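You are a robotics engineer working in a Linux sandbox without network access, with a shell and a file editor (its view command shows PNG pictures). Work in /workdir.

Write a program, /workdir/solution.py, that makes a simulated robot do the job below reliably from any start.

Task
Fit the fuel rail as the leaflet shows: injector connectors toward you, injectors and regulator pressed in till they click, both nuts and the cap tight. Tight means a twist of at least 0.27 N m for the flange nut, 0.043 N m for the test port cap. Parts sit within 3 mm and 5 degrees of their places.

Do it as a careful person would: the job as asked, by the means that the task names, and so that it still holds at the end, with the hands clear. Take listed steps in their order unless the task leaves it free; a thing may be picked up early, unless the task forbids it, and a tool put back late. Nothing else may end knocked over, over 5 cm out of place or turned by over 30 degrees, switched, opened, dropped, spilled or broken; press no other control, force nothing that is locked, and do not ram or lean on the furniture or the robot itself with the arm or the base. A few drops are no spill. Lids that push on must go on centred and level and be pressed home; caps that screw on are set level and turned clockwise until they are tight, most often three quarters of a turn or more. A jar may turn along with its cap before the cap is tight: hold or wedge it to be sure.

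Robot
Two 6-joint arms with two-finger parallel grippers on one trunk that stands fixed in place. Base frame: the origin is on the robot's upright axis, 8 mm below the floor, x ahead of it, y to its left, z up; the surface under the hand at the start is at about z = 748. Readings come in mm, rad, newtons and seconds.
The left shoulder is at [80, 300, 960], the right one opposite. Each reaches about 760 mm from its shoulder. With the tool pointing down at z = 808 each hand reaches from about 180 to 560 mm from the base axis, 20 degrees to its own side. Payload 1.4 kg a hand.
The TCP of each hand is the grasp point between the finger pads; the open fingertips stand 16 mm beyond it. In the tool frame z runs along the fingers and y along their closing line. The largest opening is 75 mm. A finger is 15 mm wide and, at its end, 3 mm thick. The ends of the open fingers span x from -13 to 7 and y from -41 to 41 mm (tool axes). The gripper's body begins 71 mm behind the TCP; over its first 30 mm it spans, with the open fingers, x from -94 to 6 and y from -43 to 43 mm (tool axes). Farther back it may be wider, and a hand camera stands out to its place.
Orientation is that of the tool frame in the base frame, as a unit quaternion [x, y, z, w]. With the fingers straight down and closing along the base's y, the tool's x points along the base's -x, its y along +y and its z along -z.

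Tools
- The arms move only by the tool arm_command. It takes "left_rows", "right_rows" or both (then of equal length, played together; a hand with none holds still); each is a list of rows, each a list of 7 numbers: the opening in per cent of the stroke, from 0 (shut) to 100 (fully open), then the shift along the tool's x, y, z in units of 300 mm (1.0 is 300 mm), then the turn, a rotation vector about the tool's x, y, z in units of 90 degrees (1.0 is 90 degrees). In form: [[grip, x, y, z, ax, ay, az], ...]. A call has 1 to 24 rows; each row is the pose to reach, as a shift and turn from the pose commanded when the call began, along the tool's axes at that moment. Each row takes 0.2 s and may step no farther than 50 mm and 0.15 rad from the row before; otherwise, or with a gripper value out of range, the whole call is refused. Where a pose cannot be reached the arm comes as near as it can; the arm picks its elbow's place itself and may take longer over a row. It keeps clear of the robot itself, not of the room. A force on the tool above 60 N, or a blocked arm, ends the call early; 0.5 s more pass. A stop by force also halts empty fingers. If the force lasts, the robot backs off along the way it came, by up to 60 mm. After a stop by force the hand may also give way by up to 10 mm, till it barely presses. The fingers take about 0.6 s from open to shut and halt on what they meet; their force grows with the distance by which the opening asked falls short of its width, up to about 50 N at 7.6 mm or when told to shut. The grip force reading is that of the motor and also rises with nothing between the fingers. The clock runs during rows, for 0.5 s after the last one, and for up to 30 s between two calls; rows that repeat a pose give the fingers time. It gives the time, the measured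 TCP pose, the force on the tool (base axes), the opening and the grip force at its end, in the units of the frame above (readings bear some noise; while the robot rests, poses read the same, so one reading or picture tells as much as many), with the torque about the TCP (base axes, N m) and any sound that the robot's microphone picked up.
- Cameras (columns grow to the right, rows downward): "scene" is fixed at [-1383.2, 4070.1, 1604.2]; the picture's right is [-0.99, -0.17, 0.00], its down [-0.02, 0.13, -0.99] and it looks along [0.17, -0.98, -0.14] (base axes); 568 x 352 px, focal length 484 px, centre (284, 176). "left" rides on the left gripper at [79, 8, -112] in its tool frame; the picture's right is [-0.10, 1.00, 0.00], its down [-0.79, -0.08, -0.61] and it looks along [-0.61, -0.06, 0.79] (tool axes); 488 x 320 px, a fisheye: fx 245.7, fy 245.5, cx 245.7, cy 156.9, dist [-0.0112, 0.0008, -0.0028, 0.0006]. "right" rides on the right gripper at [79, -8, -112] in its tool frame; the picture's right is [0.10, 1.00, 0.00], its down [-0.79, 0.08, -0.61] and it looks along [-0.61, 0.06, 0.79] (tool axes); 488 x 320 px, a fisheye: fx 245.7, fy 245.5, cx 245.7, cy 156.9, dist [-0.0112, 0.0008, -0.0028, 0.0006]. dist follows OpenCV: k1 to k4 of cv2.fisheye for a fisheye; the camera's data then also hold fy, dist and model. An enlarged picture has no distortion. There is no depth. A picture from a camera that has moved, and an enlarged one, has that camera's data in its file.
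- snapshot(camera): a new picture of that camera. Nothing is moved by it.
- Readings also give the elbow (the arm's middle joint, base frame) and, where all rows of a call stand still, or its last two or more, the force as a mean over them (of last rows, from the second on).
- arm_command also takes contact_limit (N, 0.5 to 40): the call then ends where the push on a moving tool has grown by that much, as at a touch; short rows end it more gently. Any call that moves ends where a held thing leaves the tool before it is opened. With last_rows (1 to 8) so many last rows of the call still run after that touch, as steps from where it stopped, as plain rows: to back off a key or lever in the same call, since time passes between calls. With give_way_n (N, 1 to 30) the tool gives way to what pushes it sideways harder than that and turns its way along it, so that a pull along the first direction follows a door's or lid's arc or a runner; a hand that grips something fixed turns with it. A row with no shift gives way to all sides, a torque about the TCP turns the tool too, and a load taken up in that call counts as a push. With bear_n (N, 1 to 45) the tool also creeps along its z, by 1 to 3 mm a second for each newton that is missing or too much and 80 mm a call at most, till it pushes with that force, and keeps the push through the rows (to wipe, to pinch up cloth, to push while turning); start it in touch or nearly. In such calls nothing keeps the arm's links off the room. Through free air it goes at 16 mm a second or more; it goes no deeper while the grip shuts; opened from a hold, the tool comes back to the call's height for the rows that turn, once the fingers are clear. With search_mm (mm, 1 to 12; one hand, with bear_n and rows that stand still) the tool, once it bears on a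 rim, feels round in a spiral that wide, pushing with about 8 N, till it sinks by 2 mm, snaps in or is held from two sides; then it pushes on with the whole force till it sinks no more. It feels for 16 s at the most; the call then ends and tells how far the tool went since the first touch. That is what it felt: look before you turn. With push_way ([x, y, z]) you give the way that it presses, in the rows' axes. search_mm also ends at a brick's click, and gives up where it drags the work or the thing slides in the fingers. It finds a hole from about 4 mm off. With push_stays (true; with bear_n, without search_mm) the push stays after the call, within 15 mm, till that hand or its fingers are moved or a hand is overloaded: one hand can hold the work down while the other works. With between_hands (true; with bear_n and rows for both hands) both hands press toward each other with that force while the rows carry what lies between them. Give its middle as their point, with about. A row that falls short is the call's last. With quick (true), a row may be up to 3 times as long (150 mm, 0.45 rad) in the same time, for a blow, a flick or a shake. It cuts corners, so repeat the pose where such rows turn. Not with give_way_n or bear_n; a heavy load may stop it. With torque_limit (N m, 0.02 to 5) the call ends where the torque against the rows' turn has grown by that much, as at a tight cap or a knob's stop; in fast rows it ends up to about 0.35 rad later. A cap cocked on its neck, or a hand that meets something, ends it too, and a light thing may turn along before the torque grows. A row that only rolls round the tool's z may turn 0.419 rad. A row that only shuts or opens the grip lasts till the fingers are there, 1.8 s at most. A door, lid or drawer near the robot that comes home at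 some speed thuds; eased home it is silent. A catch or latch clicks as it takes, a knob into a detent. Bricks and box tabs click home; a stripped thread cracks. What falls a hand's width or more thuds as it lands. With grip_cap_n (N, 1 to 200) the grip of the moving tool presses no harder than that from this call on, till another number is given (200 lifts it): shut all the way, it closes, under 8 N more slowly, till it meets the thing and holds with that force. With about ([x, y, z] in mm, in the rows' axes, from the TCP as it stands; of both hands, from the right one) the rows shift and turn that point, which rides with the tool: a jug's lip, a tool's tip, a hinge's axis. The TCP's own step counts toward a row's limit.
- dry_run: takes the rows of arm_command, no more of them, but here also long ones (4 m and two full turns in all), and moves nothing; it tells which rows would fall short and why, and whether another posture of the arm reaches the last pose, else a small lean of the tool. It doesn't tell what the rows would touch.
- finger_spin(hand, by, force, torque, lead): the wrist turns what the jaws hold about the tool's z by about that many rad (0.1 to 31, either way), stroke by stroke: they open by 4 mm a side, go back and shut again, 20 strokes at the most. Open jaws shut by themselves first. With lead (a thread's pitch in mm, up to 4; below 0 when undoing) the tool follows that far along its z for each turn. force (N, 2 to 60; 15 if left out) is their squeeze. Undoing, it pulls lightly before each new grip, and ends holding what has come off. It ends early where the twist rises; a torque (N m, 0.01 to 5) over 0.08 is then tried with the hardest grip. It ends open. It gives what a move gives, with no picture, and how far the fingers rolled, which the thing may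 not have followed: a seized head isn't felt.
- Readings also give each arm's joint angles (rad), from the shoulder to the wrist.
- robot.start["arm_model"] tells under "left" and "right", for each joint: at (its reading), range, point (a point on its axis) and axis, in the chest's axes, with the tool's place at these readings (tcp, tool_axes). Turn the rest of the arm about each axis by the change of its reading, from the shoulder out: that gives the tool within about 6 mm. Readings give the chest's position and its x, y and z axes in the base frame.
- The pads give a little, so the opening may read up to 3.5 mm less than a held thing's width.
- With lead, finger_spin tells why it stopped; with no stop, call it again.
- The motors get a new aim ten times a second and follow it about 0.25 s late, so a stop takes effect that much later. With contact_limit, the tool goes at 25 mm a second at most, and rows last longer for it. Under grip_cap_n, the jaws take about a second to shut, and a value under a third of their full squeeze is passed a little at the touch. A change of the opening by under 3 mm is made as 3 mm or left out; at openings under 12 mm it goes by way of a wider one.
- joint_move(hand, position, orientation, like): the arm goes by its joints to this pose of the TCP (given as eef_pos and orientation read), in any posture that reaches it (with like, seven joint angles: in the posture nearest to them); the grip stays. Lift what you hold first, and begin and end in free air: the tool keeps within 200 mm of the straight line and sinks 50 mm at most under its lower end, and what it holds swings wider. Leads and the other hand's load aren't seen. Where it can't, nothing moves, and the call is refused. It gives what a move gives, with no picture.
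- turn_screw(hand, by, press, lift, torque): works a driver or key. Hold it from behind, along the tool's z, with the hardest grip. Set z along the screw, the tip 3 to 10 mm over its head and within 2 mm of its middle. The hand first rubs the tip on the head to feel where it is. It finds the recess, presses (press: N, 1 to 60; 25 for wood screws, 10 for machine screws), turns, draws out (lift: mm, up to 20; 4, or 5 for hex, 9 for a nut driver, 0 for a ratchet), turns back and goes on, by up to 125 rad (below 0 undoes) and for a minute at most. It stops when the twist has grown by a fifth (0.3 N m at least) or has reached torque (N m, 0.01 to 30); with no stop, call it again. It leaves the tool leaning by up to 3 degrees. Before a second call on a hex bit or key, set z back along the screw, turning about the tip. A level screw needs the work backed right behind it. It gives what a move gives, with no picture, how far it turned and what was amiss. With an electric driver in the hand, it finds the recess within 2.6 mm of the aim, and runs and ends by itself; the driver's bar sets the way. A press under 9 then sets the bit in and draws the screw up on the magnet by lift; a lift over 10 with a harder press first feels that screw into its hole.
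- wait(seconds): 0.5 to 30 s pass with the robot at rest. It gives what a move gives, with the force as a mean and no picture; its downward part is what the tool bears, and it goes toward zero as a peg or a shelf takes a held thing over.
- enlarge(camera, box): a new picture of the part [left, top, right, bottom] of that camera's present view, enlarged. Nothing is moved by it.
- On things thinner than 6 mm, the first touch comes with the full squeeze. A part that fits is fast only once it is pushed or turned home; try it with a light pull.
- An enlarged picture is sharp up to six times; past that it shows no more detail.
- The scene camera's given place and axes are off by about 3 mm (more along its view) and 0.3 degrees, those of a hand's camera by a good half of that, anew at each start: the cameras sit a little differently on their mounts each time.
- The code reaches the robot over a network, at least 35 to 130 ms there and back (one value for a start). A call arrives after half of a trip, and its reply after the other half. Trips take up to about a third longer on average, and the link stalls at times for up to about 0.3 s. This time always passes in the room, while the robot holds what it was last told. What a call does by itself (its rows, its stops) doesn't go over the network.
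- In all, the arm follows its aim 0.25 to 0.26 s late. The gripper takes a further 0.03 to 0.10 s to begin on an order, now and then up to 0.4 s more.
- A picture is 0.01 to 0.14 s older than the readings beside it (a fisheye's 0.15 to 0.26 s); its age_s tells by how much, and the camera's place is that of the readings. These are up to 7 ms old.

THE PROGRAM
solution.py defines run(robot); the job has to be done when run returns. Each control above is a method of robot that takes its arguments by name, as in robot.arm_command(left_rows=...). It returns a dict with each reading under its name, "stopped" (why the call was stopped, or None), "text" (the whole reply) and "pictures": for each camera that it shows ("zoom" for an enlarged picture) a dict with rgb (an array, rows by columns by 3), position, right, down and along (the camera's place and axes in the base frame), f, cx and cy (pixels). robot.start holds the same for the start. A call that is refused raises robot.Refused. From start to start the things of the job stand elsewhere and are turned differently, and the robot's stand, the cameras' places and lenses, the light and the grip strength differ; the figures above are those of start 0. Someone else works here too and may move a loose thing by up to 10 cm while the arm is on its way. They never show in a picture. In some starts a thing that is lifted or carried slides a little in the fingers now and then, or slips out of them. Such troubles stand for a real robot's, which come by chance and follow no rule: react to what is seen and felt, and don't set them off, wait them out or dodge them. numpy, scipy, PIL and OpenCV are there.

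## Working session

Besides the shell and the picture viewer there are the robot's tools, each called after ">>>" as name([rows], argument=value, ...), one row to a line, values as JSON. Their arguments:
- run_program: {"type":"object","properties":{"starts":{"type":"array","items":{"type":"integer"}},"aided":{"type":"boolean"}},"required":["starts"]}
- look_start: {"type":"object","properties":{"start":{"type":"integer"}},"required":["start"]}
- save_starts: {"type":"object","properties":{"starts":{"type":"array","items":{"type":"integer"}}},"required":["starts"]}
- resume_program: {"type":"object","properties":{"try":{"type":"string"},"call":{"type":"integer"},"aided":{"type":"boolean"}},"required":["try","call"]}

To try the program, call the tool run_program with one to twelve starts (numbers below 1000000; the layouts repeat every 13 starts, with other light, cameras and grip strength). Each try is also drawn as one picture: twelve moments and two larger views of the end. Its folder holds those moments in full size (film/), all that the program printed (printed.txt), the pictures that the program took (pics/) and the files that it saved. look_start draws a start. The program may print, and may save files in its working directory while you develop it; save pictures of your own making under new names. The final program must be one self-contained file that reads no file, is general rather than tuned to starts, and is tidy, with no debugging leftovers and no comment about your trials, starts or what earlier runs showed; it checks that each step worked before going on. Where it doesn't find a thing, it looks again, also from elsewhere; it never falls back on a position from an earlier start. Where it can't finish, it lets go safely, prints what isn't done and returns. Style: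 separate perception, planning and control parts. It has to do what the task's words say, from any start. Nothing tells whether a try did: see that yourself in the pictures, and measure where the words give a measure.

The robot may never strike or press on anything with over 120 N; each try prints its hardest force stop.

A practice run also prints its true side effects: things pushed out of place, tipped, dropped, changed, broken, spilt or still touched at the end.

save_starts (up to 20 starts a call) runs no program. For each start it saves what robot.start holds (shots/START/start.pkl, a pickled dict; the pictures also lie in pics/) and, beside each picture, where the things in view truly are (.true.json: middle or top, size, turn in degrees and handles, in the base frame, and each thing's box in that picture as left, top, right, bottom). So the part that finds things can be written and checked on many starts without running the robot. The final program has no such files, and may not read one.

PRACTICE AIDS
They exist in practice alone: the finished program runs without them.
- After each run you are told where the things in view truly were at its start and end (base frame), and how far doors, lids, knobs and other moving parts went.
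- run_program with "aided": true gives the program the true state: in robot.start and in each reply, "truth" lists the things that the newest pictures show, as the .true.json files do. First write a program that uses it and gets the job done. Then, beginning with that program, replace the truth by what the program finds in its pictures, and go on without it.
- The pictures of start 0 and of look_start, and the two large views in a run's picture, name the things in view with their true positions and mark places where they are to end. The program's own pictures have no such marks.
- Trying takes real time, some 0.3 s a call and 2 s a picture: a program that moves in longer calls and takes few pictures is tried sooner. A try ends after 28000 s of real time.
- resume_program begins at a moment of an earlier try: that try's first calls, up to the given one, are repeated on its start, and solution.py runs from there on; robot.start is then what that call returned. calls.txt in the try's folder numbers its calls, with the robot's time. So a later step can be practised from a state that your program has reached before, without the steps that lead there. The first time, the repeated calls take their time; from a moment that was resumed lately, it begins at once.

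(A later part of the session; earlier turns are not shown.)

```bash
cd /workdir; sed -n 420,560p src/k_handling.py; cat src/l_job.py
```

```text
        opening = arm.load.width + 12
        tool = unloading_stance(self.world, arm.model, arm.load.part, arm.load.frame, opening)
        if tool is None:
            raise Setback(f'there is no place to lay the {arm.load.part.kind} down')
        self.go_to(arm, shifted(tool, HOVER * Z))
        arm.glide(tool, pace=3, free=False)
        self.let_go(arm, opening)

    def shove(self, driver, berth, part, start):
        """Takes the driver from its berth, unless it is in hand, and pushes a part farther from its start."""
        arm = self.holder()
        if not arm:
            if not (arm := self.grasp(driver, self.plan(driver, [berth]))):
                return
            arm.glide(shifted(arm.tool, (berth.depth + HOVER) * Z), pace=5)
        self.check_load(arm, [arm.look(self.outline(arm.held))], 1.5, 5, 0)
        push = plan_shove(self.world, self.calibration.models, arm.side, driver, arm.load.frame, part, part.middle - start)
        if not push:
            raise Setback(f'the {part.kind} cannot be pushed')
        dbg(' shove', self.world.manifold.local(part.middle), push.shift, '%.1f' % push.merit, push.outcome, truly(arm.robot, 'driver', arm.held.middle))  #dev
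        self.go_to(arm, self.aim(arm, push.stops[0]))
        with suppress(Setback):
            self.register(arm, self.world.manifold, [arm.look(push.floor[None], 130)], push.floor, spread(2.5, 0.3), 9)
        nose = place_of(arm.load.frame)
        arm.glide(self.aim(arm, push.stops[1]), pace=6, point=nose)
        down = arm.shortfall(nose)[2] > -8
        for stop in push.stops[[3, 4] if down else [0]]:
            dbg('  nose', self.world.manifold.local(arm.held.place), arm.shortfall(nose), arm.force)  #dev
            arm.glide(self.aim(arm, stop), pace=6, point=nose)
        part.frame = shifted(part.frame, 0.8 * down * push.outcome)
        self.find_anew(part)
        if part in self.world.things:
            self.relocate(part)

    @staticmethod
    def retreat(arm):
        """Draws an open hand back along its fingers, as far as the arm can."""
        for back in (BACK_OFF, 25, 12):
            with suppress(Setback):
                return arm.glide(arm.tool @ pose(-back * Z))


class Fastener(Handler):
    """Screws parts on with the fingers, stroke by stroke, with the hand swinging round the thread."""

    def swing(self, arm, crank, part, start, end, pace=45.0):
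        """Turns the part clockwise; returns the twist (N m) that the arm feels about the thread at the end."""
        rows = arm.rows(crank.tools(part.place, np.linspace(start, end, 17), LEADS[part.kind] * part.scale), pace)
        with suppress(LostGrip):
            arm.play(settling(rows), free=False)
        return arm.torque[2] + np.cross(place_of(arm.tool) - part.place, arm.force)[2] / 1000

    def start_thread(self, part, seat):
        """Sets a part level on its thread and gives it a first turn."""
        arm, hop = self.deliver(part, seat)
        self.park(self.other(arm))
        part.frame = frame = shifted(seat.frame, THREAD_LENGTHS[part.kind] * part.scale * Z)
        crank = Crank(self.world, arm.model, part, seat, shifted(self.aim(arm, frame), -part.place))
        arm.glide(crank.tools(part.place), pace=3, free=False)
        self.swing(arm, crank, part, 0, crank.span, 30)
        self.let_go(arm, hop.put_opening)
        part.frame = frame

    def tighten(self, arm, crank, part, idle):
        """One stroke in short steps; True once the twist is well over what is asked for."""
        angle, twists, enough = 0.0, [0.0, 0.0], TWISTS[part.kind]
        while angle < crank.span and min(twists[-2:]) < enough and arm.width > 5:
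            step = min(np.interp(twists[-1], (0.1, 0.4), (20, 4)) * DEG, crank.span - angle)
            twists.append(self.swing(arm, crank, part, angle, angle + step, 25) - idle)
            angle += step
        dbg('  twists', np.array(twists[2:]), 'idle %.2f' % idle, arm.width)  #dev
        return min(twists[-2:]) >= enough

    def swing_back(self, arm, crank, part, seat):
        """Opens and returns for the next stroke; the part's height is measured or, where it is hidden, reckoned."""
        arm.relax()
        turned = -difference(arm.tool, crank.tools(part.place))[5]
        rows = arm.rows(crank.tools(part.place, np.linspace(turned, 0, 17)), 48)
        arm.play(np.vstack([arm.intended, arm.intended, rows, rows[-1]]), crank.opening)
        sunk = min(turned / (2 * np.pi) * LEADS[part.kind] * part.scale, (part.place - place_of(seat.frame))[2])
        part.frame = shifted(part.frame, -sunk * Z)
        with suppress(Setback):
            self.review(arm, part, seat.host, spread((0.05, 0.05, 0.8), (0.1, 0.1, 30)))

    def run_down(self, arm, crank, part, seat):
        """Makes strokes until the part is felt to be tight, or the pads have long slipped on a cap that is down."""
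        lead = LEADS[part.kind] * part.scale
        per_turn = int(np.ceil(2 * np.pi / crank.span - 0.01))
        heights, idles, stalls = [], [0.1], 0
        for _ in range(12 * per_turn):
            heights.append((part.place - place_of(seat.frame))[2])
            stalls = (stalls + 1) * (len(heights) > per_turn and heights[-1 - per_turn] - heights[-1] < 0.3 * lead)
            if stalls > per_turn and part.kind == 'cap' and heights[-1] < 1.5:
                return
            if stalls > per_turn and heights[-1] > 1.5:
                break
            firm = stalls > 0 or part.kind == 'nut' and heights[-1] < 1.3
            self.home_in(arm, crank.tools(part.place), np.array(PAD_TIP))
            arm.shut(CRANK_SQUEEZES[part.kind][int(firm)], crank.opening - 10)
            if not firm:
                idles.append(self.swing(arm, crank, part, 0, crank.span))
            elif self.tighten(arm, crank, part, np.percentile(idles, 40)):
                return
            dbg('  stroke h %.2f T %.2f' % (heights[-1], idles[-1]), arm.width, arm.shortfall(), truly(arm.robot, part.kind, part.at(seat.frame).middle))  #dev
            self.swing_back(arm, crank, part, seat)
        raise Setback(f'the {part.kind} does not run down its thread')

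    def screw_on(self, part, seat):
        if not seat.holds(part):
            self.start_thread(part, seat)
        crank, arm = max(((Crank(self.world, arm.model, part, seat), arm) for arm in self.arms.values()),
                         key=lambda option: option[0].merit)
        dbg(' crank', arm.side, crank.span / DEG, angle_between(axis_of(crank.grip), -Z) / DEG)  #dev
        if not crank.span:
            raise Setback(f'no hand can turn the {part.kind}')
        self.go_to(arm, crank.tools(part.place) @ pose(-BACK_OFF / 2 * Z), crank.opening)
        self.register_host(arm, seat)
        part.frame = pose(np.r_[seat.mouth[:2], part.place[2]])
        with suppress(Setback):
            self.review(arm, part, seat.host, spread((0.3, 0.3, 1.5), (0.1, 0.1, 30)))
        self.run_down(arm, crank, part, seat)
        arm.relax()
        arm.play([arm.intended] * 3, crank.opening)
        self.retreat(arm)
        return arm
DEPTHS = {'seal': BOSS_TOP - SEAL_FLOOR, 'injector': NOZZLE, 'spacer': STUD_TOP - POST_TOP,
          'rail': STUD_TOP - RAIL_SEAT - TAB_LOW, 'nut': STUD_TOP - RAIL_SEAT - TAB_TOP,
          'cap': PORT_TOP - PORT_FOOT, 'regulator': SPIGOT}
PUSHES = (14, 20, 27, 35, 41, 47)
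SHIFT_LIMIT, TURN_LIMIT = 3.0, 5 * DEG
MOST_ATTEMPTS, MOST_SHOVES = 10, 12


class Job(Fastener):
    """The steps of the leaflet."""

    def __init__(self, robot):
        super().__init__(robot)
        self.fitted, self.presses = [], Counter()

    def seats(self, kind):
        """The seats of that kind, the one farthest from the arms first."""
        manifold = self.world.manifold
        host = self.world.of_kind('rail')[0] if kind in ('cap', 'regulator') else manifold
        seats = [Berth(pose(place, axes_of(manifold.frame)), 0.0, host, DEPTHS[kind] * manifold.scale)
                 for place in manifold.point(SEATS[kind])]
        return sorted(seats, key=lambda seat: -min(length(seat.mouth - arm.kinematics.base) for arm in self.arms.values()))

    def free_seats(self, kind):
        return [seat for seat in self.seats(kind) if not any(part.kind == kind and seat.holds(part) for part in self.fitted)]

    def in_seat(self, part):
        return any(length((part.place - place)[:2]) < 12 and part.place[2] > place[2] - 6
                   for place in self.world.manifold.point(SEATS[part.kind]))

    def taking_cost(self, part, world):
        return Relay(world, self.calibration.models, part, []).taking_cost()

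    def fit_seal(self, part, seat):
        forces = PUSHES[1:4]
        if not seat.holds(part) or axis_of(part.frame)[2] < np.cos(16 * DEG):
            arm, hop = self.deliver(part, Berth(shifted(seat.frame, 2 * Z), 0.0, seat.host, seat.depth - 2))
            self.wiggle(arm)
            self.let_go(arm, hop.put_opening)
            self.review(arm, part, seat.host, spread(1, 4))
            dbg('  released', part.place - place_of(seat.frame), axis_of(part.frame)[:2] / DEG, truly(arm.robot, 'seal', part.middle))  #dev
            if length((part.place - seat.mouth)[:2]) > 3 or axis_of(part.frame)[2] < np.cos(16 * DEG):
                return arm
            forces = [22]
        top = np.r_[(part.place + seat.mouth)[:2] / 2, place_of(seat.frame)[2] + SEAL_HEIGHT * part.scale]
        return self.tamp(part, top, 15 * part.scale, forces, np.clip(-25 * axis_of(part.frame) * [1, 1, 0], -3, 3))

    def click_in(self, part, seat):
        """If a part doesn't click, it is let go to be taken anew where it stands or, every other time, drawn out."""
        arm, hop = self.deliver(part, seat)
        self.lower(arm, seat, 0)
        if hop.firm:
            self.bear_down(arm, np.array(PAD_MIDDLE), PUSHES, rock=True)
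            self.presses[part] += 1
            if not arm.load.snapped and self.presses[part] % 2 == 0:
                raise Setback(f'the {part.kind} has not clicked')
        self.let_go(arm, hop.put_opening)
        return arm

    def fit_spacer(self, part, seat):
        arm, hop = self.deliver(part, seat)
        self.lower(arm, seat, 2)
        self.let_go(arm, hop.put_opening)
        return arm

    def fit_rail(self, part, seat):
        if seat.holds(part):
            high_end = np.sign(axis_of(part.frame, 1)[2]) * PITCH
            return self.tamp(part, part.point((0, high_end, BAR_TOP)), 0, PUSHES[2:5])
        arm, hop = self.deliver(part, seat)
        self.lower(arm, seat, 0)
        self.bear_down(arm, np.array(PAD_MIDDLE), PUSHES[:3])
        self.let_go(arm, hop.put_opening)
        return arm

    def misfit(self, arm, part, seat):
        """How far the arm sees a part off its seat, as shares of the limits on shift and turn."""
        part.frame = seat.frame
        self.review(arm, part, seat.host, spread(1, {'rail': (0.4, 1, 0.2), 'nut': (1, 1, 30)}.get(part.kind, 4)))
        miss = difference(part.frame, seat.frame)
        turn = angle_between(axis_of(part.frame), Z) if part.kind in ROUND else length(miss[3:])
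        shift = length(miss[:3]) + (part.kind == 'rail') * PITCH * abs(axis_of(part.frame, 1)[2])
        dbg('RESULT', '%.1f mm %.1f deg' % (shift, turn / DEG), truly(arm.robot, part.kind, part.at(seat.frame).middle, self.world))  #dev
        return np.array([shift / SHIFT_LIMIT, turn / TURN_LIMIT])

    def judge(self, arm, part, seat, strictness):
        """Counts a part as fitted if it is seen within that share of the limits; in doubt, it looks from elsewhere."""
        allowed, shares = np.array([1, max(strictness, 0.75 * (part in self.clicked))]), []
        with suppress(Setback):
            shares.append(self.misfit(arm, part, seat))
        if not shares or part in self.clicked and (shares[0] > allowed).any():
            arm = self.view_part(part, [arm.camera])
            self.register_host(arm, seat)
            shares.append(self.misfit(arm, part, seat))
        if (np.mean(shares, axis=0) < allowed).all() and (part in self.clicked or part.kind not in CLICKING):
            part.frame = seat.frame
            self.fitted.append(part)

    def fit(self, part, seat, strictness):
        step = {'seal': self.fit_seal, 'injector': self.click_in, 'spacer': self.fit_spacer, 'rail': self.fit_rail,
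                'nut': self.screw_on, 'cap': self.screw_on, 'regulator': self.click_in}[part.kind]
        self.judge(step(part, seat), part, seat, strictness)

    def free_hand(self, arm):
        """Opens a hand that holds nothing any more and takes it clear."""
        if arm.load:
            part = arm.load.part
            fall = self.world.ground(arm.held.middle[None])[0] - arm.held.middle + part.size.min() / 2 * Z
            part.frame, arm.load = shifted(arm.held.frame, fall * (fall[2] < -part.size.max() / 2)), None
        elif self.router(arm, arm.width).gaps(arm.q) > 10:
            return
        arm.relax()
        arm.play([arm.intended] * 3, min(arm.width + 12, FULL_OPENING), free=False)
        self.retreat(arm)

    def recover(self, part, setback):
        """Lifts a part that is still held; else frees the hands, looks for the part and gets it within reach."""
        arm, lost = self.holder(), isinstance(setback, LostGrip)
        self.slips[part] += lost
        self.setbacks[part] += 1
        if arm and arm.width > arm.load.width - 6 and not (lost and part.kind == 'seal'):
            with suppress(Setback):
                arm.glide(shifted(arm.tool, 22 * Z))
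            arm.load.setbacks, arm.load.snapped = arm.load.setbacks + 1, False
            if part.kind in LONG or arm.load.setbacks < 3 and not isinstance(setback, NoGrip):
                return
            self.put_aside(arm)
        for arm in self.arms.values():
            self.free_hand(arm)
        self.relocate(part)
        stuck = isinstance(setback, NoGrip) or self.setbacks[part] > 2
        if stuck and part.kind not in LONG and not self.in_seat(part) and self.taking_cost(part, self.world) > 2.5:
            self.rake(part)

    def attempt(self, part, step, *arguments):
        """Tells whether a step with a part ran without a setback."""
        try:
            step(part, *arguments)
            return True
        except Setback as setback:
            dbg('SETBACK', setback)  #dev
            with suppress(Setback):
                self.recover(part, setback)
            return False

    def bring(self, part, *berths):
        self.leave(*self.deliver(part, *berths))

    def rake(self, part):
        """Pushes a part that is hard to take out into the open with the nut driver, and puts that back."""
        world, start = self.world, part.middle
        for stand, driver in zip(world.of_kind('stand'), world.of_kind('driver')):
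            berth = Berth(load_of(stand)[0].frame, 0.0, stand, DRIVER_DEPTH * stand.scale)
            outcomes = Counter()
            while (outcomes[True] < MOST_SHOVES and outcomes[False] < 4 and {part, driver} <= set(world.things)
                   and self.taking_cost(part, world) > 1.3 + 0.1 * outcomes[True]):
                outcomes[self.attempt(driver, self.shove, berth, part, start)] += 1
            for _ in range(5):
                if self.holder() or driver in world.things and not berth.holds(driver):
                    self.attempt(driver, self.bring, berth)

    def loose(self, *kinds):
        """The part of these kinds that a hand still holds, or else those that aren't fitted."""
        arm = self.holder()
        if arm and arm.load.part.kind in kinds:
            return [arm.load.part]
        if arm:
            self.put_aside(arm)
        return [part for part in self.world.of_kind(*kinds) if part not in self.fitted]

    def fit_all(self, kind):
        """Fills the seats of one kind; False if several attempts in a row fail."""
        failures = Counter()
        while self.free_seats(kind) and sum(failures.values()) < MOST_ATTEMPTS:
            if not self.loose(kind):
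                self.world.things += filter(None, [self.seek(kind)])
            seats, parts = self.free_seats(kind), self.loose(kind)
            if not parts:
                return False
            part, seat = min(((part, seat) for part in parts for seat in seats), key=lambda pair: (
                not pair[1].holds(pair[0]), failures[pair[0]] // 2, seats.index(pair[1]), -pair[0].place[0]))
            self.attempt(part, self.fit, seat, 0.55 if failures[part] < 3 else 1.0)
            failures = Counter() if part in self.fitted else failures + Counter([part])
        return not self.free_seats(kind)

    def hemmed_in(self, part):
        """Whether a part will be hard to take by the time that its turn has come."""
        world = self.world.with_fitted(('injector',) if part.kind == 'injector' else ('injector', 'rail'))
        return self.taking_cost(part, world) > 2

    def fetch(self, part):
        """Brings a part out into the open, and rather not next to the rail, which may have to be turned round."""
        world = self.world
        berths = [berth for berth in stations(world, part, self.seats(part.kind)[0]) if berth.host is not world.manifold]
        for berth in berths:
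            berth.fee += 0.7 * any(rail.distance(berth.mouth[None], 130)[0] < 120 for rail in world.of_kind('rail'))
        self.bring(part, *berths)

    def lay_out(self):
        """Fetches the parts that lie too close to the manifold while there is still room to do so."""
        tries = Counter()
        for _ in range(12):
            parts = [part for part in self.loose(*CLICKING) if self.holder() or tries[part] < 5
                     and self.world.manifold.distance(part.middle[None], 90)[0] < 89 and self.hemmed_in(part)]
            if not parts:
                break
            part = min(parts, key=lambda part: (tries[part], -abs(self.world.manifold.local(part.middle)[1])))
            dbg('FETCH', part.kind, self.world.manifold.local(part.middle))  #dev
            self.attempt(part, self.fetch)
            tries[part] += 1

    def look_round(self):
        for arm in self.arms.values():
            arm.travel([self.parking(arm)])
        for arm in self.arms.values():
            self.calibrate(arm)
        self.survey()

    def wind_up(self):
        """Puts back what a hand still holds, and takes both hands clear."""
        for arm in self.arms.values():
            if arm.load:
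                berth = Berth(arm.load.part.frame)
                with suppress(Setback):
                    self.set_down(arm, self.plan(arm.load.part, [berth], arm))
                with suppress(Setback):
                    self.lower(arm, berth, 0)
                    self.let_go(arm, arm.width + 12)
        for arm in self.arms.values():
            with suppress(Setback):
                self.park(arm)

    def undone(self):
        counts = {kind: len(seats) - sum(part.kind == kind for part in self.fitted) for kind, seats in SEATS.items()}
        return [f'{count} {kind}' for kind, count in counts.items() if count]


def run(robot):
    job = Job(robot)
    try:
        job.look_round()
        job.lay_out()
        all(job.fit_all(kind) for kind in SEATS)
    except Setback as setback:
        print('Stopped:', setback)
    job.wind_up()
    print('Not fitted: ' + ', '.join(job.undone()) if job.undone() else 'The fuel rail is fitted.')
```

```bash
cd /workdir; cat src/g_planning.py; cat dev/wrap.py
```

```text
# =============================================================================
# Planning
# =============================================================================

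JOINT_REACH = np.array([450.0, 450.0, 350.0, 240.0, 170.0, 90.0])    # mm of travel that a rad stands for
JOINT_MARGIN = 0.06
TRUNK_EDGE = np.array([160.0, 882.0])    # x and z of the front edge of the plate that the arms stand on


class World:
    """What is known to be on the table."""

    def __init__(self):
        self.things, self.manifold, self.table_sides = [], None, None

    @property
    def table(self):
        return self.manifold.place[2]

    @property
    def scale(self):
        return self.manifold.scale

    def of_kind(self, *kinds):
        return [thing for thing in self.things if thing.kind in kinds]

    def without(self, *left_out):
        return [self.manifold] + [thing for thing in self.things if not any(thing is other for other in left_out)]

    def solids(self, *left_out):
        return [thing for thing in self.without(*left_out) if thing.kind != 'unknown']

    def stake_out(self):
        """Takes all that lies between the things for table."""
        feet = [thing.point(rectangle(-0.45 * thing.shape.size, 0.45 * thing.shape.size, 0) + thing.shape.middle)
                for thing in self.solids()]
        self.table_sides = ConvexHull(np.vstack(feet)[:, :2]).equations

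    def over_table(self, points):
        return (points[..., :2] @ self.table_sides[:, :2].T + self.table_sides[:, 2]).max(axis=-1) < 0

    def with_fitted(self, kinds):
        """This world with all seats of these kinds filled as well."""
        world = copy(self)
        world.things = self.things + [make(kind, pose(self.manifold.point(seat), axes_of(self.manifold.frame)), self.scale)
                                      for kind in kinds for seat in SEATS[kind]]
        return world

    def ground(self, points):
        """The points dropped onto the table, the manifold or a block."""
        eye = np.array([500.0, 0.0, 1e5])
        rays = unit(np.column_stack([points[:, :2], np.full(len(points), self.table)]) - eye)
        hits = [thing.first_hit(eye, rays) for thing in [self.manifold] + self.of_kind('seal block', 'parts block')]
        return np.column_stack([points[:, :2], np.maximum(eye[2] + np.min(hits, axis=0) * rays[:, 2], self.table)])

    def rested(self, thing):
        """The thing raised or lowered a little, so that it rests on what is under it, unless it stands in a hole."""
        if thing.kind in ('injector', 'regulator', 'driver') and axis_of(thing.frame)[2] > 0.94:
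            return thing
        points = thing.point(thing.shape.edges[thing.shape.edges[:, 8] == 0, :3])
        heights = points[:, 2] - self.ground(points)[:, 2]
        lowest = heights[heights > -9].min(initial=10)
        return thing.at(shifted(thing.frame, -lowest * (lowest < 10) * Z))

    def has_space_for(self, thing):
        """Whether a thing can be where it seems to be, and isn't deep in another one."""
        holes = [block.point(INJECTOR_HOLES) for block in self.of_kind('seal block')]
        holes += [block.point([REGULATOR_HOLE]) for block in self.of_kind('parts block')]
        holes += [stand.place for stand in self.of_kind('stand')] + [self.manifold.point(seats) for seats in SEATS.values()]
        housed = length((np.vstack(holes) - thing.place)[:, :2]).min() < 6
        parts = self.of_kind(thing.kind) if housed else self.of_kind(*SEATS)
        return (self.clearance(thing.balls(), parts if housed else self.solids()) > -9
                and all(part.distance(thing.middle[None])[0] > 3 for part in parts))

    def clearance(self, balls, things, horizon=25.0):
        """The least gap between each set of balls (..., n, 4) and the table, the trunk or the things."""
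        flat = balls.reshape(-1, 4)
        gaps = np.minimum(flat[:, 2] - self.table, length(np.maximum(flat[:, ::2] - TRUNK_EDGE, 0)))
        reach = horizon + flat[:, 3].max(initial=0)
        for thing in things:
            offset = flat[:, :3] - thing.middle
            rows = np.flatnonzero(np.einsum('ij,ij->i', offset, offset) < (length(thing.size) / 2 + reach) ** 2)
            if len(rows):
                gaps[rows] = np.minimum(gaps[rows], thing.distance(flat[rows, :3], reach))
        return np.minimum((gaps - flat[:, 3]).reshape(balls.shape[:-1]).min(axis=-1), horizon)


def arm_balls(model, q, tool_balls):
    """The bulk of the forearm and wrist, and of balls that ride with the tool."""
    joints = model.kinematics.chain(q + model.offsets)[1] + model.shift
    elbow, knuckle, centre = (joints[..., k, None, :] for k in (2, 3, 4))
    links = np.concatenate([elbow + np.linspace(0.4, 1, 4)[:, None] * (knuckle - elbow), centre], axis=-2)
    links = np.concatenate([links, np.full(links.shape[:-1] + (1,), 48.0)], axis=-1)
    return np.concatenate([links, placed(model.tool(q), tool_balls)], axis=-2)


def arm_as_thing(model, q, tool_balls, margin):
    """One arm as an obstacle to the other."""
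    shoulder, elbow = model.kinematics.chain(q)[1][1:3]
    shape = Shape()
    for *centre, radius in np.vstack([np.linspace([*shoulder, 55], [*elbow, 55], 4), arm_balls(model, q, tool_balls)]):
        shape.rod(centre, Z, radius + margin, -radius - margin, radius + margin)
        shape.lathe(centre, Z, [(0, -radius, ''), (radius, -radius / 2, ''), (radius, radius / 2, ''), (0, radius, '')])
    return Thing('arm', shape, np.eye(4))


def travel_length(a, b):
    return length((b - a) * JOINT_REACH)


class Router:
    """Finds free ways for one arm with the balls that ride with its tool."""

    def __init__(self, world, model, things, tool_balls):
        self.world, self.model, self.things, self.tool_balls = world, model, things, tool_balls

    def gaps(self, q):
        gaps = self.world.clearance(arm_balls(self.model, q, self.tool_balls), self.things)
        return np.where(place_of(self.model.tool(q))[..., 0] > 190, gaps, -1.0)

    @staticmethod
    def _free(a, b, ends):
        """The wanted gap shrinks toward the ends of the way to the gaps that these have."""
        q = np.linspace(a, b, int(travel_length(a, b) / 9) + 2)
        spans = np.array([travel_length(end, q) for end, _, _ in ends])
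        wanted = np.minimum(np.min([gap - 1 + 0.12 * span for (_, gap, _), span in zip(ends, spans)], axis=0), 16)
        for stride in (5, 1):
            for (_, _, router), span in zip(ends, spans):
                rows = np.flatnonzero(span <= 3 * spans.min(axis=0))[::stride]
                if len(rows) and (router.gaps(q[rows]) < wanted[rows]).any():
                    return False
        return True

    def route(self, start, goal, arriving):
        """Joint readings to pass from start to goal; None if no way is found.

        arriving is the router for the opening that the fingers take halfway.
        """
        ends = [(q, float(router.gaps(q)), router) for q, router in ((start, self), (goal, arriving))]
        if self._free(start, goal, ends):
            return [goal]
        exits = [self._exits(q, ends) for q in (start, goal)]
        ways = [[a, b] for a in exits[0] for b in exits[1]]
        ways += [[a, self._raised((a + b) / 2, lift), b] for a, b in ways[:12] for lift in (60, 130)]
        ways += [[a, self._hub((a + b) / 2), b] for a in exits[0] for b in exits[1]]
        ways = [way for way in ways if all(q is not None for q in way)]
        ways.sort(key=lambda way: sum(map(travel_length, [start] + way, way + [goal])))
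        for way in ways[:250]:
            if all(self._free(a, b, ends) for a, b in zip(way, way[1:])):
                return way + [goal]
        return self._grown([[[end, q] for q in options] for end, options in zip((start, goal), exits)], ends)

    def _grown(self, trees, ends):
        """A way found by growing the free ways from both ends toward random postures until they meet."""
        random, limits = np.random.default_rng(0), self.model.kinematics.LIMITS + [0.1, -0.1]
        for turn in range(500):
            near, far = trees[turn % 2], trees[1 - turn % 2]
            aim = np.clip(random.normal(near[random.integers(len(near))][-1], 0.4), *limits.T)
            way = min(near, key=lambda way: travel_length(way[-1], aim))
            q = way[-1] + (aim - way[-1]) * min(1, random.uniform(20, 160) / travel_length(way[-1], aim))
            solved, margin = self.model.solve(self.model.tool(q))
            if margin > 0.03 and np.allclose(solved, q, atol=1e-3) and self._free(way[-1], q, ends):
                near.append(way + [q])
                for other in sorted(far, key=lambda way: travel_length(way[-1], q))[:2]:
                    if self._free(q, other[-1], ends):
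                        return self._shortened((near[-1] + other[::-1])[::1 - 2 * (turn % 2)], ends)
        return None

    def _shortened(self, way, ends):
        """The way after its first posture, without needless detours."""
        step = next((k for k in range(len(way) - 1, 1, -1) if self._free(way[0], way[k], ends)), 1)
        return [way[step]] + (self._shortened(way[step:], ends) if step < len(way) - 1 else [])

    def _exits(self, q, ends):
        """The posture itself, and postures in freer air to which it has a straight way."""
        tool = self.model.tool(q)
        inward = unit((self.model.kinematics.base - place_of(tool)) * [1, 1, 0])
        ways = [Z, -axis_of(tool), unit(Z + inward), unit(Z - axis_of(tool)), inward]
        options, margin = self.model.solve(shifted(tool, np.array([d * way for d in (35, 80, 150) for way in ways])))
        return [q] + [option for option in options[margin > 0.03] if self._free(q, option, ends)]

    def _raised(self, q, lift):
        raised, margin = self.model.solve(shifted(self.model.tool(q), lift * Z))
        return raised if margin > 0.03 else None

    @staticmethod
    def _hub(q):
        """A drawn-in, high posture facing the same way."""
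        return np.array([q[0], 0.1, -0.15, 1.05, q[4] / 2, q[5]])


def camera_poses(target, distances, aims, asides):
    """Camera poses all round a target that put it at the given angles above and beside the picture's middle."""
    grid = np.meshgrid(np.arange(0, 360, 22.5) * DEG, np.array([25, 38, 50, 62, 74, 86]) * DEG, distances,
                       np.arange(0, 360, 22.5) * DEG, aims, asides, indexing='ij')
    azimuth, elevation, distance, roll, aim, aside = (values.ravel() for values in grid)
    axes = rot(2, azimuth) @ rot(1, np.pi / 2 + elevation) @ rot(2, roll)
    return pose(target - distance[:, None] * axes[..., 2], axes @ rot(1, aside) @ rot(0, -aim))


def plan_view(router, start, points, distances, earlier=(), steepness=0.0, loaded=False):
    """Joint readings from which the camera sees most of the points, unlike the earlier camera poses.

    A loaded hand looks past its load.  Returns the readings with their merit, or None.
    """
    model, target = router.model, points.mean(axis=0)
    cameras = camera_poses(target, distances, *(((0.28,), (-0.45, 0.45)) if loaded else ((0.2, 0.36), (0.0,))))
    q, margin = model.solve(cameras @ inverse(model.mount))
    rows = np.flatnonzero((margin > 2 * JOINT_MARGIN) & (np.abs(q[:, 0]) < 1.3))
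    if not len(rows):
        return None
    cameras, q = cameras[rows], q[rows]
    eyes, members = np.unique(np.round(place_of(cameras)), axis=0, return_inverse=True)
    seen = np.ones((len(eyes), len(points)), bool)
    for eye, row in zip(eyes, seen):
        for thing in router.things:
            if length(np.cross(thing.middle - eye, unit(target - eye))) < length(thing.size) / 2 + 60:
                row &= thing.first_hit(eye, unit(points - eye)) > length(points - eye) - 1
    local = (points - place_of(cameras)[:, None]) @ axes_of(cameras)
    sideways, upward = np.arctan2(local[..., 0], local[..., 2]), -np.arctan2(local[..., 1], local[..., 2])
    framed = (np.abs(sideways) < 0.85) & (upward < 0.6) & ((upward > 0.05) | (np.abs(sideways) < 0.2) & (upward > -0.2))
    shown = (seen[members.ravel()] & framed).mean(axis=1)
    sight = unit(target - place_of(cameras))
    merit = 2 * shown - travel_length(start, q) / 2500 - length(target - place_of(cameras)) / 900
    merit = merit - steepness * sight[:, 2]
    if len(earlier):
        earlier = np.array(earlier)
        parallax = angle_between(sight[:, None], target - place_of(earlier)).min(axis=1)
        twist = angle_between(axis_of(cameras, 0)[:, None], axis_of(earlier, 0)).min(axis=1)
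        merit = merit + 1.5 * np.minimum(parallax, 0.7) + 0.3 * np.minimum(twist, 0.7)
    order = np.argsort(-merit)
    order = order[shown[order] > 0.25]
    for chunk in np.array_split(order, len(order) // 60 + 1):
        free = chunk[router.gaps(q[chunk]) > 18] if len(chunk) else chunk
        if len(free):
            return q[free[0]], merit[free[0]]
    return None


# ---- development wrapper ----
import pickle, io, time, traceback, base64, zlib
np.set_printoptions(precision=2, suppress=True, linewidth=170)
U6 = np.array([1, 1, 1, 57.3, 57.3, 57.3])
_print = print
LOG, NOTES, CALLS = [], [], [0]
def dbg(*a):
    with open('dbg.txt', 'a') as f: _print(f'[{CALLS[0]}]', *a, file=f)
def print(*a):
    dbg(*a); _print(*a)
def _slim(r):
    o = {k: v for k, v in r.items() if k not in ('pictures',)}
    if r.get('pictures'): o['pictures'] = {k: {a: b for a, b in v.items() if a != 'rgb'} for k, v in r['pictures'].items()}
    return o
TRUE_NAMES={'seal':'injector seal','rail':'fuel rail','spacer':'rail spacer','injector':'green injector','nut':'flange nut','regulator':'pressure regulator','cap':'test port cap','driver':'nut driver'}
def truly(robot, kind, near, world=None):
    T = [t for t in robot.truth or [] if t['name'] == TRUE_NAMES[kind]]
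    if not T: return None
    t = min(T, key=lambda t: length(np.subtract(t['centre'], near))); off = ORIGIN; yaw = 0
    if world and robot.manifold:
        M = world.manifold; yaw = heading(axis_of(M.frame, 0)) / DEG
        off = np.r_[robot.manifold['centre'][:2], robot.manifold['foot_top_z'][0]] - M.point((32.55, 0, 0))
    return '%s true-believed %s yaw %.0f tilt %s' % (kind, np.subtract(t['centre'], near) - off, t['yaw'] - yaw, t['tilt'])
def desc(part,hops):
    o=[]; f=part.frame
    for h in hops:
        if h.put_grip is None: return "snatch-only"
        a,b=f@h.take_grip,h.berth.frame@h.put_grip; f=h.berth.frame
        ti=lambda T:'%d/%d'%(angle_between(axis_of(T),-Z)/DEG,np.arcsin(abs(T[2,1]))/DEG)
        o.append(f"{h.side[0].upper()}"+(f"w{h.width/part.scale:.0f}@%d,%d"%tuple(carry(h.take_grip,PAD_TIP)[[0,2]]/part.scale) if part.kind in('injector','regulator') else '')+f"({ti(a)}>{ti(b)})"+('' if h is hops[-1] else 'boss' if h.berth.fee<0 else ('up' if f[2,2]>.9 else 'ly')+'%d,%d'%tuple(f[:2,3])))
    return ' '.join(o)
class Recorder:
    def __init__(s, robot):
        s.robot, s.start, s.Refused, s.truth = robot, robot.start, robot.Refused, robot.start.get('truth')
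        s.manifold = None
        LOG.append(dict(call=CALLS[0], name='start', reply=_slim(robot.start)))
    def __getattr__(s, name):
        def call(**kw):
            t = time.time()
            r = getattr(s.robot, name)(**kw)
            CALLS[0] += 1
            if r.get('truth'): s.truth = r['truth']; s.manifold = ([t for t in s.truth if 'manifold' in t['name']] + [s.manifold])[0]
            for v in r.get('pictures', {}).values(): v['call'] = CALLS[0]
            LOG.append(dict(call=CALLS[0], name=name, kw=kw, reply=_slim(r), wall=time.time() - t))
            x = [l for l in r['text'].split('\n') if l and not re.match(r'(t:|left_|right_|chest|left joints|right joints|stops so far)', l)]
            if name not in ('snapshot', 'enlarge') and (x or r.get('stopped')): dbg('TEXT', r.get('stopped'), x)
            return r
        return call
class _P(pickle.Pickler):
    def persistent_id(s, o):
        if isinstance(o, Recorder) or type(o).__name__ == 'Recorder': return 'robot'
        if isinstance(o, type) and globals().get(o.__name__) is o: return 'c:' + o.__name__
        if isinstance(o, Shape):
            for k, v in SHAPES.items():
                if v is o: return 's:' + k
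        if isinstance(o, np.ndarray) and o.dtype == np.uint8 and o.size > 20000: return 'z:%d,%d' % o.shape[:2]
class _U(pickle.Unpickler):
    robot = None
    def persistent_load(s, k):
        if k == 'robot': return s.robot
        if k[0] == 'z': return np.zeros((*map(int, k[2:].split(',')), 3), np.uint8)
        return globals()[k[2:]] if k[0] == 'c' else SHAPES[k[2:]]
def dumps(o):
    b = io.BytesIO(); _P(b).dump(o); return b.getvalue()
def loads(b, robot=None):
    u = _U(io.BytesIO(b)); u.robot = robot; return u.load()
def note(tag, **kw):
    NOTES.append(dumps(dict(tag=tag, call=CALLS[0], **kw)))
def checkpoint(job, label=''):
    open(f'state_{CALLS[0]}.pkl', 'wb').write(dumps(job)); dbg('CHECKPOINT', CALLS[0], label, 'cpu %.0f' % time.process_time())
_pic_init = Picture.__init__
def _pic(s, data, camera, hand):
    _pic_init(s, data, camera, hand); s.call = data.get('call')
Picture.__init__ = _pic
Picture.__getstate__ = lambda s: {k: ({} if k in ('_smooth', '_fields') else v) for k, v in s.__dict__.items() if k != 'unhidden'}
STATES = []
def upgrade(S):
    S.__class__ = Job; W = S.world
    for k, v in dict(clicked=set(), slips=Counter(), setbacks=Counter(), fitted=[], presses=Counter()).items(): S.__dict__.setdefault(k, v)
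    if not W.of_kind('stand'):
        for d in W.of_kind('driver'):
            W.things.remove(d); t = make('stand', d.frame @ pose(axes=rot(2, np.pi / 2)), d.scale); W.things += [t, *load_of(t)]
    for a in S.arms.values(): a.model.__dict__.setdefault('local', ORIGIN)
    W.stake_out()
_run = run
def run(robot):
    t = time.time()
    def misfit(st):
        job = loads(zlib.decompress(base64.b64decode(st[1]))); d = 0
        for k, a in job.arms.items():
            if k + '_eef_pos' in robot.start: q = a.q.copy(); a._read(robot.start); d += np.abs(a.q - q).sum()
            if k in robot.start.get('pictures', {}): d += abs(robot.start['pictures'][k]['cx'] - a.lens['cx']) * ('dist' in robot.start['pictures'][k])
        return d
    STATE = min(STATES, key=misfit) if STATES else None
    if STATE: CALLS[0] = STATE[0]
    rec = Recorder(robot)
    try:
        if 'experiment' in globals(): experiment(rec, loads(zlib.decompress(base64.b64decode(STATE[1])), rec) if STATE else None)
        else: _run(rec)
    except Exception:
        dbg('\n'.join(l for l in traceback.format_exc().splitlines() if not set(l) <= set(' ~^'))[-900:]); _print('CRASH', traceback.format_exc().splitlines()[-1][:150])
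    dbg('wall %.0f cpu %.0f calls wall %.0f' % (time.time() - t, time.process_time(), sum(e.get('wall', 0) for e in LOG)))
    pickle.dump((LOG, NOTES), open('log.pkl', 'wb'))
```

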